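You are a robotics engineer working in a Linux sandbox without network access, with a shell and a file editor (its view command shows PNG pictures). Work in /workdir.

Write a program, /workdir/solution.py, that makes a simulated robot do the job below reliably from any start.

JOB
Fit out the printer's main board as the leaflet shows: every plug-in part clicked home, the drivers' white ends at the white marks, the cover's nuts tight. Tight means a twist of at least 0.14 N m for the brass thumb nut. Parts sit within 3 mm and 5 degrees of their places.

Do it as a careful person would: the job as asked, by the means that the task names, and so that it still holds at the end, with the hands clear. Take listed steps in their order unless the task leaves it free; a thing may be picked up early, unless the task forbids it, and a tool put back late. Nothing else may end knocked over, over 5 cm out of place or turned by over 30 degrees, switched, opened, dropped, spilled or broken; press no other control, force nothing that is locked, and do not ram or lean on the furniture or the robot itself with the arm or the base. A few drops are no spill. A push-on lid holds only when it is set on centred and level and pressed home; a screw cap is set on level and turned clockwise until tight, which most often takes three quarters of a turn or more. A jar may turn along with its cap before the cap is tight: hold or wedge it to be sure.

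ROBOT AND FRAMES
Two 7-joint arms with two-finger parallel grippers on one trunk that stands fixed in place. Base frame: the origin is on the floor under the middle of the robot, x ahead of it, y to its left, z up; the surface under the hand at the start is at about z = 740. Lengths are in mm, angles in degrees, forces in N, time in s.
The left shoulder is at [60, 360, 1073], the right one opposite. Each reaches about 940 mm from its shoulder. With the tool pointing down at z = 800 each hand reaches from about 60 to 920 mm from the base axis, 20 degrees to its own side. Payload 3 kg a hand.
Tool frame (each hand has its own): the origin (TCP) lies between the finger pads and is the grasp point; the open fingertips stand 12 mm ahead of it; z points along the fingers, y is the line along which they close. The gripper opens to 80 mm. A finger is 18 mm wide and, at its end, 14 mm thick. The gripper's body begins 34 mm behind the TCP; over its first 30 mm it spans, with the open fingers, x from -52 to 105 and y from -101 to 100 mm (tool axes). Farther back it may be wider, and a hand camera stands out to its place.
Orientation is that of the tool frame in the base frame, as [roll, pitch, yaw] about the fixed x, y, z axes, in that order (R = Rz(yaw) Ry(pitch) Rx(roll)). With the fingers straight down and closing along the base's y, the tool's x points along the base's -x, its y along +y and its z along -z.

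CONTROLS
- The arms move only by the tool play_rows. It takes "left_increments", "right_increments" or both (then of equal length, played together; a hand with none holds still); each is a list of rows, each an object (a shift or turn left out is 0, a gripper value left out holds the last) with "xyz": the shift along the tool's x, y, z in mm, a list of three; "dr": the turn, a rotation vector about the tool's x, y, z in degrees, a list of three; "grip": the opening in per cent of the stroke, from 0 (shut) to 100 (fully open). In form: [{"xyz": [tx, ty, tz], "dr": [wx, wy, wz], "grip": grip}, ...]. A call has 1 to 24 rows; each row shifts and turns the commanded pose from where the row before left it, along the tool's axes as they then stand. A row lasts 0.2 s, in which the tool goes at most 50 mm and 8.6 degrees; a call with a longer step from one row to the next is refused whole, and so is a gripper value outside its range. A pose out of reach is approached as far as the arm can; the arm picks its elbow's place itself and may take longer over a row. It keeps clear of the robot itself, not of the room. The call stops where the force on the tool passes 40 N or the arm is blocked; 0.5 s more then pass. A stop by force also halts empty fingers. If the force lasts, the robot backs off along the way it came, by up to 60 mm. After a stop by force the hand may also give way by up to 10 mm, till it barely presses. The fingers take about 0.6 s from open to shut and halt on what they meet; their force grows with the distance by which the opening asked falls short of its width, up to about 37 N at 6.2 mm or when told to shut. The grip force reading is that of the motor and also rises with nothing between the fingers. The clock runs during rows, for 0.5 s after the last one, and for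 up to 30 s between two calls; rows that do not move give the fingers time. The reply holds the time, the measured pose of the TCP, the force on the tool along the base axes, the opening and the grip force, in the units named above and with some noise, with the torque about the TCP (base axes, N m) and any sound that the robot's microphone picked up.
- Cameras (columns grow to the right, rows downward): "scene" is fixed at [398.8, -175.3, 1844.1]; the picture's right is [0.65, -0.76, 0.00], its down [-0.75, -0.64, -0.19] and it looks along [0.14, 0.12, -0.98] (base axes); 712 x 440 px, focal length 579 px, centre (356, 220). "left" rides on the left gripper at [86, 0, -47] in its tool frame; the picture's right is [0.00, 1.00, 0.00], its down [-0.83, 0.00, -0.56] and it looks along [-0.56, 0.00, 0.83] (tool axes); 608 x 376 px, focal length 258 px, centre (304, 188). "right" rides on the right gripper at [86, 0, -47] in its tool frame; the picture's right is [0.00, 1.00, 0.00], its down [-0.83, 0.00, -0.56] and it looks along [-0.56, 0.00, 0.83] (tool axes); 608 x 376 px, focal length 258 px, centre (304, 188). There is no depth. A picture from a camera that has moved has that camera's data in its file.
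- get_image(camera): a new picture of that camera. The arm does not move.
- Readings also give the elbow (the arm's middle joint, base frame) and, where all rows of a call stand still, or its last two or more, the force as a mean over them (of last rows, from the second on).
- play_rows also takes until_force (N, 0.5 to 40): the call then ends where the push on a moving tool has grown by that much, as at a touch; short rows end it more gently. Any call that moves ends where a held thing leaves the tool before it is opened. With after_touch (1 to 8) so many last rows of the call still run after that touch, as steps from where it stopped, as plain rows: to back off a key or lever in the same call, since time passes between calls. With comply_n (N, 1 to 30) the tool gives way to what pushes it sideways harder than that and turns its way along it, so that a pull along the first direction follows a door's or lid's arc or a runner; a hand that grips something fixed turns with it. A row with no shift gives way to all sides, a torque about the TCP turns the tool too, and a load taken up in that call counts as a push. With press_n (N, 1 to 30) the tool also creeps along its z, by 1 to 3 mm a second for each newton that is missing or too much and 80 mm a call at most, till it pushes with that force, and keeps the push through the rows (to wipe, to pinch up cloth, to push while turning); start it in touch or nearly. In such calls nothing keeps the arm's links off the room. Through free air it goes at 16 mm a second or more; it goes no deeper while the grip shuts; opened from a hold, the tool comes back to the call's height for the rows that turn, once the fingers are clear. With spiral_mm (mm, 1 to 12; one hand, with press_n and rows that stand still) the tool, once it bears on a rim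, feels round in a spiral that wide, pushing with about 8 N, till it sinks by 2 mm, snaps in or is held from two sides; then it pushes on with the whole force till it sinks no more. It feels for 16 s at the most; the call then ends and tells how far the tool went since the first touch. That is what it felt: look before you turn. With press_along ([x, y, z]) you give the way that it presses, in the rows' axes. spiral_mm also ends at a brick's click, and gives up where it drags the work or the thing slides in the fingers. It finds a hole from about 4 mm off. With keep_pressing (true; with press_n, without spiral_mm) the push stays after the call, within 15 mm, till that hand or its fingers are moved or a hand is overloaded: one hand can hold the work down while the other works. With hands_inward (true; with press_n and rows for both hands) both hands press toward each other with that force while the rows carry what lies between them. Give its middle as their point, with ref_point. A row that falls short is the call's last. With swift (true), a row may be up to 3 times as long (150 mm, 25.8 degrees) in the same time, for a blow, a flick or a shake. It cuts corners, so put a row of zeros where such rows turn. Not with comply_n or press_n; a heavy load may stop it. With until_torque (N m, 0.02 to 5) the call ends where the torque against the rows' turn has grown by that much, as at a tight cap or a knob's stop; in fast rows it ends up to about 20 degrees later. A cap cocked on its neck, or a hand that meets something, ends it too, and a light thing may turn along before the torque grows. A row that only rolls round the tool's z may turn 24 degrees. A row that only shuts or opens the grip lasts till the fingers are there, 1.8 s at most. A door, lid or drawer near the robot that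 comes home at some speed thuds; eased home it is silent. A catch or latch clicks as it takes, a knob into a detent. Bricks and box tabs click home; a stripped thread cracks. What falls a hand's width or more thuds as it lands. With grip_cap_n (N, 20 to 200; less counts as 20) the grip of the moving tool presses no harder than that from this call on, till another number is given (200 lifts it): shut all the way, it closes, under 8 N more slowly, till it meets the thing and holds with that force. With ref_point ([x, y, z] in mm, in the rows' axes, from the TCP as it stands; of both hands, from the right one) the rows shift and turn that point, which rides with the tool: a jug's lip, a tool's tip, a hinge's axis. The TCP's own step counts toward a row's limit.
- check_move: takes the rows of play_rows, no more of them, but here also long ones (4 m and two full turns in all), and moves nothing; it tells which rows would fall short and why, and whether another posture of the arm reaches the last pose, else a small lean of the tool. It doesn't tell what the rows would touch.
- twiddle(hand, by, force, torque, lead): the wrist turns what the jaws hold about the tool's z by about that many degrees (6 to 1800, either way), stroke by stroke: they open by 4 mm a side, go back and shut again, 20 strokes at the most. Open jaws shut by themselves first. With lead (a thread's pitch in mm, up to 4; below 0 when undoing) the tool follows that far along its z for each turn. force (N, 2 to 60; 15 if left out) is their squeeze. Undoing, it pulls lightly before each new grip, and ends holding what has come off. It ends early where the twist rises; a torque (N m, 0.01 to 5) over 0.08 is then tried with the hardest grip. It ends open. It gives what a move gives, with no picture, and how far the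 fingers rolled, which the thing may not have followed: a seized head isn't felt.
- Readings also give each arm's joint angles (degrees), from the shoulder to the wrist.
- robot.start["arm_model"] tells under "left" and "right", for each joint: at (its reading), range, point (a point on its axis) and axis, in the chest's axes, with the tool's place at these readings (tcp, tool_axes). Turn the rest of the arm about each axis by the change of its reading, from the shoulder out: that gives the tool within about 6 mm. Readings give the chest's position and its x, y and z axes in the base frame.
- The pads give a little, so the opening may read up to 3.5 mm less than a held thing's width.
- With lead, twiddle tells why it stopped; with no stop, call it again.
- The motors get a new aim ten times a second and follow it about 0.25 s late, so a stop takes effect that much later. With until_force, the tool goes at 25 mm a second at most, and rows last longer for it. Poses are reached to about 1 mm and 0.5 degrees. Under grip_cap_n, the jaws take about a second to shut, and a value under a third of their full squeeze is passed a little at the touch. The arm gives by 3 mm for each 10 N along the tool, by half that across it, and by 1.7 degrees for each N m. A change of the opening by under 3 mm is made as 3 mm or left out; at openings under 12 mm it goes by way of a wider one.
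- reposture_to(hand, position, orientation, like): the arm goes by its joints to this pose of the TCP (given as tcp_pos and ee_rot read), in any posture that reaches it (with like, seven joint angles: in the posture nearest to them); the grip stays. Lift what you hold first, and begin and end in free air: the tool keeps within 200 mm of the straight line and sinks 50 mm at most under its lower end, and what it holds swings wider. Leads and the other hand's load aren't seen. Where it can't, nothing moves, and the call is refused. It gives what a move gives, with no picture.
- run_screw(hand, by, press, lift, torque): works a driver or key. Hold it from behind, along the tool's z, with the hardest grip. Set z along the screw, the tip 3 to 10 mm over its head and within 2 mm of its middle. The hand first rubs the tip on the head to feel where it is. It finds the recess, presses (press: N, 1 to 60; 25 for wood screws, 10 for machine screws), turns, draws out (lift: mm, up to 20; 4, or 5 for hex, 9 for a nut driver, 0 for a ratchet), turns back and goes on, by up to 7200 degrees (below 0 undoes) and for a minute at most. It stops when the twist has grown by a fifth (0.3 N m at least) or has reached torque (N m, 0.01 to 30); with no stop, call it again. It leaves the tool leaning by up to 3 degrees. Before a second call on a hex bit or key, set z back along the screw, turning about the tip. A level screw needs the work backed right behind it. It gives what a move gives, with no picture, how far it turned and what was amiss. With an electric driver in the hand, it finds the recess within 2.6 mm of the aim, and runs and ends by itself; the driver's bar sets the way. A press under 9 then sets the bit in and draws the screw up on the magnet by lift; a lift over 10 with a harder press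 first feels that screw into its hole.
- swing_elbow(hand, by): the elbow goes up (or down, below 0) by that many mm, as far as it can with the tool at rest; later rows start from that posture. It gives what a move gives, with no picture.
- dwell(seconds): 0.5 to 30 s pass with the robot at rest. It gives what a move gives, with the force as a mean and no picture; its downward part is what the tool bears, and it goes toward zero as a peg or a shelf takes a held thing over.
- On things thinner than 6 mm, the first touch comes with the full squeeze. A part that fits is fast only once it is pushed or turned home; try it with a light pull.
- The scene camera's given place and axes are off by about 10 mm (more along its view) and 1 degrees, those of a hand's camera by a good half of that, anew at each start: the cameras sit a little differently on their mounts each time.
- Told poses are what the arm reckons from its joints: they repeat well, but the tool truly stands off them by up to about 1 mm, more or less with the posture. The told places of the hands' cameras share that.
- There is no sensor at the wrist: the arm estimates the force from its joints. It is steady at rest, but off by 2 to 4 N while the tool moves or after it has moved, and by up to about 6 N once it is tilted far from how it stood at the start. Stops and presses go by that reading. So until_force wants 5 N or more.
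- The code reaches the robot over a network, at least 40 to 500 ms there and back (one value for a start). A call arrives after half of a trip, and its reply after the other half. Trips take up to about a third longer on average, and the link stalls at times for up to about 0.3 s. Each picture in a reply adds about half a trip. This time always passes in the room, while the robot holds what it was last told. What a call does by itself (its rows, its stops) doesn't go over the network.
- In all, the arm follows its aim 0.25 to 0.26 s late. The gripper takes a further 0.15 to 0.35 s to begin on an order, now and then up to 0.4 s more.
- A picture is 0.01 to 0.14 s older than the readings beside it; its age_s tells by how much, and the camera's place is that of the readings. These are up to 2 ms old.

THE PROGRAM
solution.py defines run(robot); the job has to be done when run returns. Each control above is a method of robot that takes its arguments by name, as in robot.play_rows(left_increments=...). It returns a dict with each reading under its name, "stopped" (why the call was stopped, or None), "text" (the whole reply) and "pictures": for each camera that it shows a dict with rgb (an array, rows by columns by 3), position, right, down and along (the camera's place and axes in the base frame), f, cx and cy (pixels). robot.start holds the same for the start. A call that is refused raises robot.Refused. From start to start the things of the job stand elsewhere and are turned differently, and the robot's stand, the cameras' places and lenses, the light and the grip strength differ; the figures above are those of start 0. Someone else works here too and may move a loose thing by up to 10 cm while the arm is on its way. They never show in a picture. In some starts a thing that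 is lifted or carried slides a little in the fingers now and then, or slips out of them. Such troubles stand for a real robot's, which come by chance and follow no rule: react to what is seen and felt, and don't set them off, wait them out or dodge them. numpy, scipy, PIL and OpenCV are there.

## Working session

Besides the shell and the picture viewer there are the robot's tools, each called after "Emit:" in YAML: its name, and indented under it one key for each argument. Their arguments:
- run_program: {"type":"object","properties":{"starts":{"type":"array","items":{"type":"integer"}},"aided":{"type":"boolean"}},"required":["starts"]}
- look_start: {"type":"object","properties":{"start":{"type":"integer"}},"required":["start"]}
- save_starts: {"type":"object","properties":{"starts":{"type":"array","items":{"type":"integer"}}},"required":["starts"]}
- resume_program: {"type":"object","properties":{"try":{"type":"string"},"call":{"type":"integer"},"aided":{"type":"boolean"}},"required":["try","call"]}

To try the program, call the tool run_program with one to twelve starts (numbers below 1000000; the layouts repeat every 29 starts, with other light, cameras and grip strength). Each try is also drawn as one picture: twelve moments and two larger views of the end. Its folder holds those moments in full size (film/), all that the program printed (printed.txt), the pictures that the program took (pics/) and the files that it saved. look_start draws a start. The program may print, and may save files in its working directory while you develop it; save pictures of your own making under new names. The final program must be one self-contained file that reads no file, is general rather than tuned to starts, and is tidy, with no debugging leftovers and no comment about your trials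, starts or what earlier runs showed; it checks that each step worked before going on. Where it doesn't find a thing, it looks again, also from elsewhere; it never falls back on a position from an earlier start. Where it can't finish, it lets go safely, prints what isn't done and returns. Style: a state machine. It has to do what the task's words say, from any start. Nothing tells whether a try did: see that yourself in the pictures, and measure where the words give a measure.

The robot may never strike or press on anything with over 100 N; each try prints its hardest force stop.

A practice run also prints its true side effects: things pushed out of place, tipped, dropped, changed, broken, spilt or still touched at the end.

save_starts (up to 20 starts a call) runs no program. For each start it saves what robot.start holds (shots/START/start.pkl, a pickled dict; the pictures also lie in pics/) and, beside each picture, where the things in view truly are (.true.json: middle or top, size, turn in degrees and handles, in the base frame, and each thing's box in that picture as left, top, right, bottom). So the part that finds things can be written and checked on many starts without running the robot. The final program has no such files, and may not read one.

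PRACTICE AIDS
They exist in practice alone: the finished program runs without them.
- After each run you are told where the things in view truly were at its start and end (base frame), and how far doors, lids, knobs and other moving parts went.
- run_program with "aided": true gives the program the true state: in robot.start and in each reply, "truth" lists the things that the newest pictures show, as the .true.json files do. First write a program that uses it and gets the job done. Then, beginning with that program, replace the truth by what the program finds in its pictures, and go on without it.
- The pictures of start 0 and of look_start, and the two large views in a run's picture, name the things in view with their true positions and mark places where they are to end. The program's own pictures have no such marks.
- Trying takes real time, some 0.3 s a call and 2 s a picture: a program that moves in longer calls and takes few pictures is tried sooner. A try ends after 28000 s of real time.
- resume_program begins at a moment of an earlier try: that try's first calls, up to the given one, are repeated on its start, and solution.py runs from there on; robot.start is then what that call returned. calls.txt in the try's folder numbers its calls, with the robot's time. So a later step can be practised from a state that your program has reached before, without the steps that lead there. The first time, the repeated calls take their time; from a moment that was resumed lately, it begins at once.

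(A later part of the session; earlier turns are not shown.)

View /workdir/tmp/a.png

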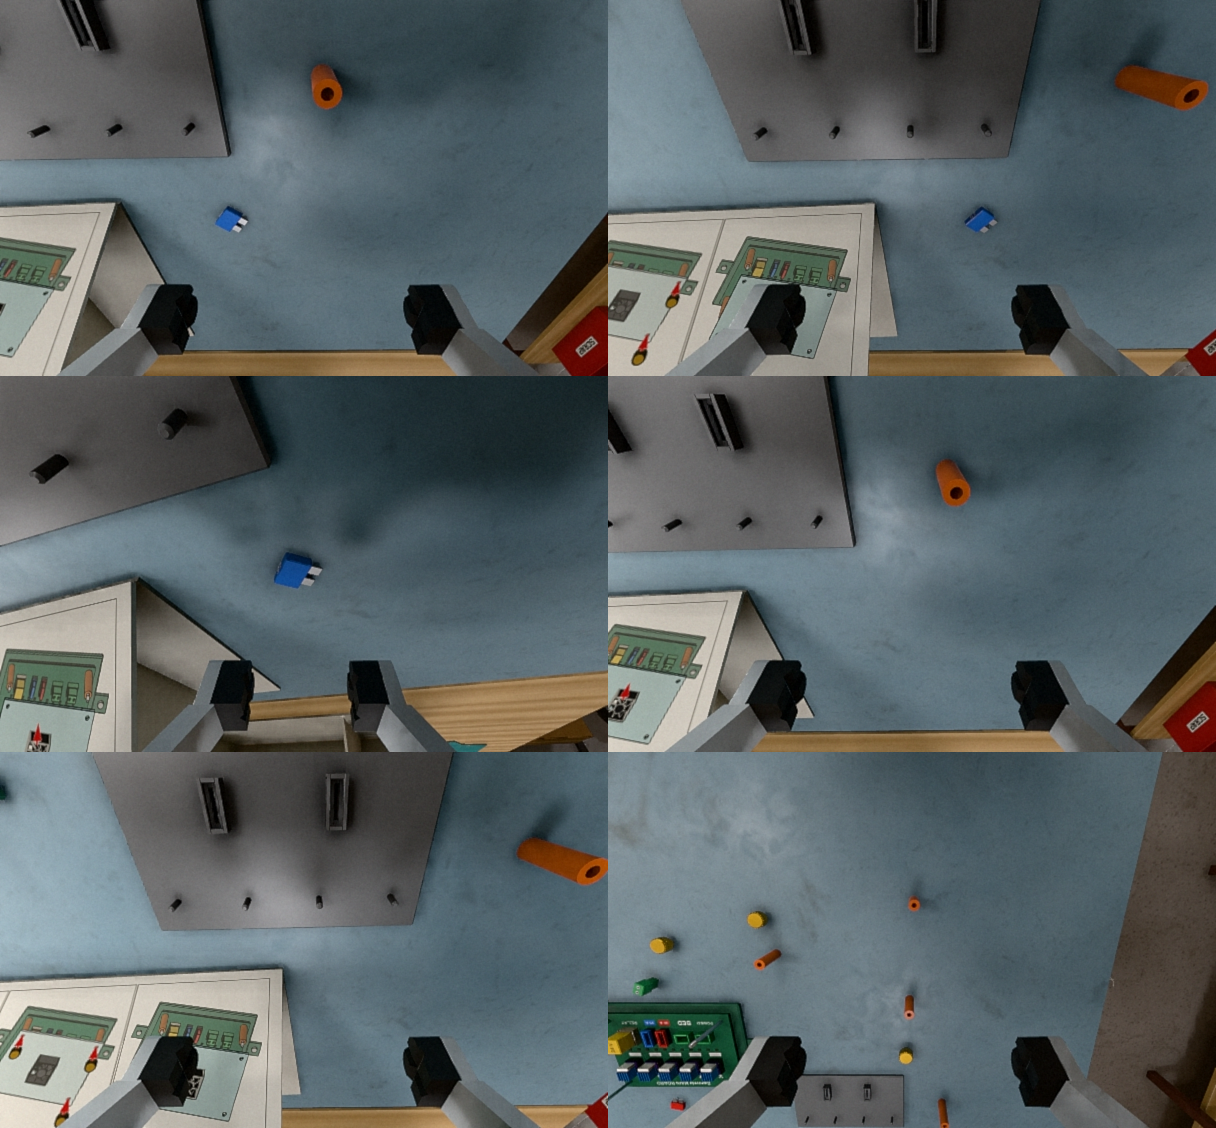

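```bash
cd /workdir; ls dev; cat dev/build.sh; ls runs | wc -l; ls -d runs/*_start120 runs/*_start149 runs/*_start207; grep -l ASIDE runs/0[345]*/printed.txt | wc -l; grep -n -i -E "aside|search" runs/*_start207/printed.txt | head -20
```

```text
ba0.py
base0.py
base1.py
base2.py
build.sh
calls.py
cams0.py
cases.py
collect1.py
devrun.py
dims.py
drops.py
ed.py
exp1.py
exp2.py
exp3.py
exphead.py
final.py
inhand_cases.py
last.py
logs.py
logwrap.py
mkresume.py
mont.py
odd.py
peek.py
recal.py
resume.py
show.py
tinhand.py
tlook.py
tr.py
tsurvey.py
vis.py
vis0.py
#!/bin/bash
# build.sh [dev [extra]]
cd /workdir
cat src/*.py > solution.py
if [ "$1" = dev ]; then cat dev/logwrap.py dev/devrun.py $2 >> solution.py; fi
python -m pyflakes solution.py 2>/dev/null || python -c "import ast;ast.parse(open('solution.py').read())"
168
runs/046_start149
runs/047_start207
runs/048_start207
runs/049_start207
runs/050_start207
0ls: cannot access 'runs/*_start120': No such file or directory
```

```bash
cd /workdir; cat src/b2_models.py | sed -n 1,115p; cat dev/log*.py 2>/dev/null | head -120
```

```text
# ---------------------------------------------------------------------------------------------
# The parts, the board and what else stands on the table
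# ---------------------------------------------------------------------------------------------

UPRIGHT, INVERTED, ON_SIDE, ON_END, ON_OTHER_END = turn(), turn(x=180), turn(y=90), turn(x=90), turn(x=-90)


class Kind:
    """A kind of part. Its frame has the origin under its foot, z up as fitted and y as the fingers close.

    period: the turn about z after which it looks the same, zero if it is round
    rests: the ways it can lie on the table
    hold: the height of the TCP over its foot when it is held for fitting
    split: the height at which two hands meet when one passes it to the other
    """

    def __init__(self, name, colour, prisms, period, rests, hold, split):
        self.name, self.colour, self.period, self.rests = name, colour, period, rests
        self.hold, self.split = hold, split
        body = next(prism for prism in prisms if prism.colour == colour)
        self.middle = np.r_[0.0, 0.0, (body.low + body.high) / 2]
        self.shape, self.rough = Shape(prisms, max(1.0, np.ptp(prisms[-1].outline) / 50)), Shape(prisms, 3.0)
        self.solid = Shape([prism for prism in prisms if prism.colour < ANY]).corners
        self.size = np.ptp(self.solid, axis=0)


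def fuse(name, colour):
    blades = [box(0.6, span, (0.2, 6.9), PALE) for span in ((-7.3, -2.0), (2.0, 7.3))]
    return Kind(name, colour, [box(4.6, 18.7, (6.9, 19.8), colour)] + blades, 180,
                [ON_SIDE, ON_END, INVERTED, UPRIGHT], 26.0, 13.0)


DRIVER = Kind("driver", BLUE, [box(13.4, (-5.5, 9.0), (8.8, 21.3), BLUE), box(13.8, (-9.8, -5.5), (8.8, 19.6), PALE),
                               box(15.0, 19.7, (7.8, 8.8), VIOLET), box(12.4, 17.4, (0.0, 7.8), DULL),
                               box(12.8, 16.0, (0.3, 7.8), GOLD)],
              360, [UPRIGHT, ON_SIDE, ON_END, ON_OTHER_END, INVERTED], 23.0, 13.5)
RELAY = Kind("relay", YELLOW, [box(16.7, 20.7, (7.8, 25.2), YELLOW), box(14.4, 18.4, (0.0, 7.8), DULL)],
             180, [UPRIGHT, ON_SIDE, ON_END, INVERTED], 26.0, 15.5)
TERMINAL = Kind("terminal block", GREEN, [box(15.2, 12.1, (9.8, 22.3), GREEN), box(13.5, 8.6, (0.0, 9.8), GREEN)]
                + [moved([cylinder(4.6, (22.3, 22.5), ANY, 8)], shift(x))[0] for x in (-3.8, 3.8)],
                180, [UPRIGHT, ON_SIDE, ON_END, INVERTED], 24.0, 15.0)
RED_FUSE, BLUE_FUSE = fuse("red fuse", RED), fuse("blue fuse", BLUE)
SLEEVE = Kind("sleeve", ORANGE, [cylinder(12.0, (0.0, 39.8), ORANGE)], 0, [UPRIGHT, ON_SIDE], 38.0, 24.0)
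COVER = Kind("cover", DARK, [box(39.6, 39.6, (3.7, 23.4), DARK), box(169.8, 119.8, (0.0, 3.7), CLEAR)],
             180, [UPRIGHT], 21.0, None)
NUT = Kind("nut", YELLOW, [cylinder(19.1, (5.1, 14.9), YELLOW), cylinder(11.0, (0.0, 5.1), YELLOW),
                           cylinder(17.0, (14.9, 16.2), YELLOW)],
           0, [UPRIGHT, INVERTED, ON_SIDE], 16.0, 10.0)
FAN = Shape(COVER.shape.prisms[:1])
FUSES = [RED_FUSE, BLUE_FUSE]
PLUG_INS = [DRIVER, RELAY, TERMINAL] + FUSES

# A seat: the pose of a fitted part on the board, and how far above it the part first meets the board.
Seat = namedtuple("Seat", "kind place entry")
BOARD_HEIGHT, POST_HEIGHT = 16.2, 50.5
POSTS = [(50.0, 75.0), (-50.0, -75.0), (50.0, -75.0), (-50.0, 75.0)]


def seat(kind, x, y, z, entry):
    return Seat(kind, shift(x, y, z) @ turn(z=-90), entry)


# The leaflet's steps in their order.
STEPS = [[seat(DRIVER, 20, y, 0, 7.2) for y in (56, 28, 0, -28, -56)],
         [seat(RELAY, -28, -50, 0, 7.5)],
         [seat(BLUE_FUSE, -28, -22, -0.5, 9.8)],
         [seat(RED_FUSE, -28, -3, -0.5, 9.8)],
         [seat(TERMINAL, -28, y, 0, 9.0) for y in (24, 52)],
         [seat(SLEEVE, x, y, 0, POST_HEIGHT) for x, y in POSTS],
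         [seat(COVER, 0, 0, 40, POST_HEIGHT - 40)],
         [seat(NUT, x, y, 43.7, POST_HEIGHT - 43.7) for x, y in POSTS]]


PLATES = [box(120.0, 170.0, (-1.0, 0.0), GREEN), box(136.3, 186.2, (-15.7, -8.0), GREEN),
          box(23.7, 233.3, (-15.7, -12.3), GREEN)]


def bare_board():
    prisms = list(PLATES)
    for y in (-105, 105):
        prisms += moved([cylinder(9.2, (-12.3, -9.8), ANY, 8)], shift(y=y))
    label = {colour: box((-23.3, -14.9), 14.5, (0.0, 0.1), colour) for colour in (RED, BLUE)}
    sockets = {DRIVER: [box(22.4, 17.3, (0.0, 6.9), DARK), box((-19.35, -13.9), 16.4, (0.0, 0.1), PALE)],
               RELAY: [box(24.0, 20.0, (0.0, 7.3), PALE)],
               TERMINAL: [box(13.9, 18.9, (0.0, 8.8), GREEN)],
               RED_FUSE: [box(24.0, 10.7, (0.0, 9.4), RED), label[RED]],
               BLUE_FUSE: [box(24.0, 10.7, (0.0, 9.4), BLUE), label[BLUE]],
               SLEEVE: [cylinder(4.9, (0.0, POST_HEIGHT), ANY, 8)]}
    for kind, place, _ in itertools.chain(*STEPS):
        prisms += moved(sockets.get(kind, []), shift(*place[:2, 3]))
    return Shape(prisms, 3.0)


BOARD = bare_board()
TRAY = Shape([box(97.4, 169.0, (0.0, 5.8), PALE)]
             + [box((-37.0, -14.0), (y - 4.5, y + 4.5), (5.8, 14.0), ANY) for y in (-30, 30)]
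             + [box((26.0, 30.0), (y - 2.0, y + 2.0), (5.8, 21.0), ANY) for y in (-66, -22, 22, 66)], 3.0)
# The leaflet's front: its frame has the origin in the middle of its foot and leans back with it.
LEAFLET = Shape([box((0.0, 2.0), 420.0, (0.0, 350.0), PALE)], 7.0)
LEAFLET_LEAN = turn(y=19)


class PadLines:
    """The crisp edges of the two finger pads, in the tool frame."""
    SEGMENTS = np.array([[(8.64, 2.0, 10.35), (8.64, 8.0, 10.4)], [(8.64, 9.32, 8.0), (8.64, 9.39, -4.0)],
                         [(7.0, 7.97, -5.2), (-8.0, 7.97, -5.2)], [(-9.36, 1.5, -4.5), (-9.36, 7.5, -4.6)]])

    def __init__(self, gap):
        segments = np.concatenate([(self.SEGMENTS + (0, gap / 2, 0)) * (1, sign, 1) for sign in (-1, 1)])
        self.edges = Shape.table([(spread(start, end, 0.2), unit(end - start)) for start, end in segments])

    def edges_from(self, _):
        return self.edges
import pickle,sys,glob,numpy as np
sys.path.insert(0,'/workdir/dev')
from mont import *
np.set_printoptions(suppress=True,linewidth=200,precision=2)
def load(path):
    out=[]
    with open(path if path.endswith('.pkl') else path+'/log.pkl','rb') as f:
        while True:
            try: out.append(pickle.load(f))
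            except Exception: break
    import cv2
    for e in out:
        if e['call']=='get_image':
            for p in e['reply']['pictures'].values():
                if p['rgb'].ndim<3: p['rgb']=cv2.imdecode(p['rgb'],1)
    return out
def shots(log):
    last=log[0]['reply']; out=[]
    for e in log[1:]:
        if e['call']=='get_image':
            cam=e['args']['camera']; out.append({'cam':cam,'tag':e['tag'],'pic':e['reply']['pictures'][cam],'read':last,'n':e['n'],'truth':e['reply'].get('truth')})
        elif e['call'] not in('note','check_move'): last=e['reply']
    return out
class Fake:
    def __init__(s,start): s.start=start


# ======== development wrapper: logs calls and pictures ========
import pickle as _pickle, time as _time, os as _os
class _Spy:
    def __init__(s, robot):
        s._r = robot; s.start = robot.start; s.Refused = robot.Refused; s.n = 0; s.last = robot.start; s.tag = ''; s.hook = lambda *a: None
        s.f = open('log.pkl', 'wb')
        st = {k: v for k, v in robot.start.items() if k != 'pictures'}
        st['pictures'] = {c: {k: (np.array(v) if k == 'rgb' else v) for k, v in dict(p).items()} for c, p in robot.start['pictures'].items()}
        _pickle.dump({'call': 'start', 'reply': st}, s.f)
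    def note(s, **k):
        _pickle.dump({'call': 'note', **k}, s.f); s.f.flush()
    def __getattr__(s, name):
        def call(**k):
            r = getattr(s._r, name)(**k); s.n += 1
            d = {a: b for a, b in r.items() if a != 'pictures'}
            if name == 'get_image':
                d['pictures'] = {c: {a: (cv2.imencode('.png', np.array(b))[1] if a == 'rgb' else b) for a, b in dict(p).items()} for c, p in r['pictures'].items()}
            _pickle.dump({'call': name, 'n': s.n, 'args': k, 'reply': d, 'tag': s.tag}, s.f); s.f.flush()
            s.hook(name, k, r)
            return r
        return call
```

```bash
cd /workdir; cat dev/devrun.py; ls runs | tr '\n' ' '; echo; ls runs/*/log.pkl | wc -l; head -40 runs/046_start149/printed.txt | cut -c1-220; cat dev/drops.py
```

```text
# ======== development only: trace of the states ========
np.set_printoptions(suppress=True, linewidth=200, precision=1)
def _pp(place):
    return '%s y%.0f t%.0f' % (place[:3, 3].round(1), heading(place[:3, 0]) if abs(place[2, 2]) > .7 else heading(place[:3, 2]), np.degrees(np.arccos(np.clip(place[2, 2], -1, 1))))
def _held(p):
    return '%s p%.1f' % (p.place[:3, 3].round(1), np.degrees(np.arctan2(p.place[0, 2], -p.place[2, 2])))
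def _trace(robot):
    out = open('trace.txt', 'w')
    def say(*a): print(*a, file=out, flush=True)
    def wrap_state(name):
        f = getattr(Job, name)
        def g(self):
            robot.tag = name; n0 = robot.n; c0 = _time.process_time(); before = self.load
            robot.note(state=name, n=n0, arm=self.arm.side, mounts=[a.mount for a in self.arms], boards=[a.board for a in self.arms],
                       board=self.world and self.world.board, load=self.load and (self.load.kind.name, self.load.place),
                       part=self.part and (self.part.kind.name, self.part.place), place=self.place,
                       parts=self.world and [(p.kind.name, p.place) for p in self.world.parts],
                       prisms=self.world and [tuple(p) for p in self.world.assembly.prisms] if name in ('aim', 'check', 'look', 'survey', 'choose') else None,
                       furniture=self.world and (self.world.leaflet, self.world.tray), steps=self.world and [[s.place for s in st] for st in self.world.steps])
            r = f(self); x = ''
            if name in ('calibrate', 'survey') and self.world: x = '%d parts %s' % (len(self.world.parts), [_pp(a.board) for a in self.arms])
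            if name == 'choose' and self.plan and self.seats and isinstance(self.plan.grasp, Stroke): x = '%s %s DRAG %s' % (self.plan.part.kind.name, self.plan.part.centre.round(), self.plan.grasp.pull.round())
            elif name == 'choose' and self.plan and self.seats: x = '%s %s %s o%.0f p%.0f' % (self.plan.part.kind.name, self.plan.part.centre.round(), self.plan.way.name, self.plan.grasp.opening - self.plan.grasp.width, pitch_of(self.plan.grasp.tool)) + ' c%.0f' % self.plan.cost
            if name in ('look', 'check') and self.part: x = '%s %s s%.2f f%.2f' % (self.part.kind.name, _pp(self.part.place), self.part.share, self.part.fit)
            if name in ('pick', 'hand_over', 'aim') and self.load: x = 'gap %.1f held %s s%.2f f%.2f' % (self.arm.gap, _held(self.load), self.load.share, self.load.fit)
            if name == 'aim' and self.load: x += ' seat %s board %s' % (self.place[:2, 3], (self.world.board - self.arm.board)[:3, 3].round(2))
            if name == 'screw': x = 'tight %s' % self.tight
            if name == 'insert' and self.load: x = 'off %s' % ((inverse(self.world.board) @ self.arm.tool @ self.load.place - self.place)[:3, 3].round(1))
            say('%4d t%4.0f c%4.1f %s%4.0f %s>%s %s' % (n0, self.arm.reply['t'], _time.process_time() - c0, self.arm.side[0], self.arm.joints[2], name, r.name, x))
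            return r
        setattr(Job, name, g)
    for s in State:
        if s.name != 'END': wrap_state(s.name.lower())
    def wrap_fn(name, show):
        f = globals()[name]
        def g(*a, **k):
            r = f(*a, **k); say('        ', name, show(r, *a)); return r
        globals()[name] = g
    wrap_fn('find_offered', lambda r, p, *a: 'd %s rot %s s%.2f f%.2f' % ((r.centre - p.centre).round(1), rotation_vector(r.place @ inverse(p.place)).round(1), r.share, r.fit))
    wrap_fn('find_fitted', lambda r, k, p, *a: 'd %s s%.2f f%.2f' % ((r.place - p)[:3, 3].round(1), r.share, r.fit))
    wrap_fn('calibrate_on_board', lambda r, a, v, *b: '%d views fit %.2f' % (len(v), r[1]))
    def odd(name, k, r):
        text = [l for l in r['text'].split('\n') if not l.startswith(('left_', 'right_', 'chest', 't:')) and 'joints allow' not in l and 'so far' not in l and 'truth' not in l]
        if text and name not in ('get_image', 'swing_elbow'):
            side = k.get('hand') or ('left' if 'left_increments' in k else 'right')
            say('        ', robot.n, name, {a: b for a, b in k.items() if a in ('by', 'torque', 'press_n', 'spiral_mm')}, r[side + '_tcp_pos'], ' | '.join(text)[:260])
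    robot.hook = odd
def run(robot):
    t0 = _time.time()
    robot = _Spy(robot); _trace(robot)
    job = Job(robot); job.run()
    print('real %.0f cpu %.0f calls %d' % (_time.time() - t0, _time.process_time(), robot.n))
003_start0 004_start0 005_start0 006_start0 007_start0 008_start0 009_start0 010_start0 011_start0 012_start0 012_start1 012_start10 013_start0 014_start0 014_start13 014_start16 014_start2 014_start20 014_start22 014_start23 014_start25 014_start27 014_start4 014_start6 014_start7 015_start0 016_start0 017_start0 017_start1 017_start2 017_start3 018_start0 019_start3 020_start3 021_start3 022_start0 023_start10 023_start11 023_start12 023_start13 023_start4 023_start5 023_start6 023_start7 023_start8 023_start9 024_start14 024_start15 024_start16 024_start17 024_start18 024_start19 025_start5 026_start14 026_start15 026_start16 026_start17 026_start18 026_start19 027_start17 028_start17 029_start17 030_start17 031_start20 031_start21 031_start22 031_start23 031_start24 031_start25 031_start26 031_start27 031_start28 031_start29 031_start30 031_start31 032_start23 033_start23 034_start26 035_start26 036_start30 037_start26 038_start32 038_start33 038_start35 038_start38 038_start40 038_start43 038_start44 038_start45 038_start46 038_start47 038_start48 038_start52 039_start48 040_start49 040_start50 040_start51 040_start53 040_start54 040_start55 040_start56 040_start74 041_start53 042_start50 043_start51 044_start74 045_start121 045_start123 045_start124 045_start126 045_start128 045_start129 045_start136 045_start137 045_start138 045_start140 045_start142 045_start143 046_start145 046_start146 046_start147 046_start148 046_start149 046_start151 046_start154 046_start156 046_start159 046_start160 046_start161 046_start162 047_start200 047_start201 047_start202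 047_start204 047_start207 047_start208 047_start212 047_start219 048_start207 049_start207 050_start207 050_start51 051_start300 051_start301 051_start302 051_start303 051_start304 051_start305 051_start306 051_start307 051_start308 051_start309 051_start310 051_start311 052_start136 053_start308 054_start312 054_start313 054_start314 054_start315 054_start316 054_start317 054_start318 054_start319 054_start320 054_start321 054_start322 054_start323 
128
real 2302 cpu 105 calls 681


# ======== development only: lets go of parts on the way, to practise the recovery ========
_DROP = {'driver': .25, 'relay': .5, 'blue fuse': .5, 'red fuse': .5, 'terminal block': .4, 'sleeve': .3, 'cover': .6, 'nut': .3}
_SEED, _MOST, _TOTAL = 0, 2, 99
_run0 = run
def run(robot):
    rng = np.random.default_rng(_SEED + int(abs(robot.start['left_tcp_pos'][0]) * 1000 + abs(robot.start['right_tcp_pos'][1]) * 77))
    S = {'armed': False, 'count': {}, 'job': None}
    aim0, play0 = Job.aim, Arm.play
    def aim(self):
        k = self.load.kind.name; key = (k, len(self.seats)); S['job'] = self; S['key'] = key
        S['armed'] = rng.random() < _DROP.get(k, 0) and S['count'].get(key, 0) < _MOST and sum(S['count'].values()) < _TOTAL
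        r = aim0(self); S['armed'] = False
        return r
    def play(self, rows, **options):
        if not (S['armed'] and len(rows) >= 4 and not options): return play0(self, rows, **options)
        S['armed'] = False; S['count'][S['key']] = S['count'].get(S['key'], 0) + 1; S['job'].tries = 0; S['job'].looks = []
        n = len(rows); k = int(rng.integers(max(0, n - 7), n)) if rng.random() < .7 else int(rng.integers(0, n))
        rows = [dict(r) for r in rows[:k + 2]]; rows[k].update(grip_row(self.gap + 8))
        play0(self, rows); play0(self, [{}]); play0(self, [grip_row(0)])
        if self.gap < 2.5: self.reply = dict(self.reply, text=self.reply['text'] + '\nthe held thing left the tool', stopped='lost')
        self.aim = self.tool
        return False
    Job.aim, Arm.play = aim, play
    _run0(robot)
```

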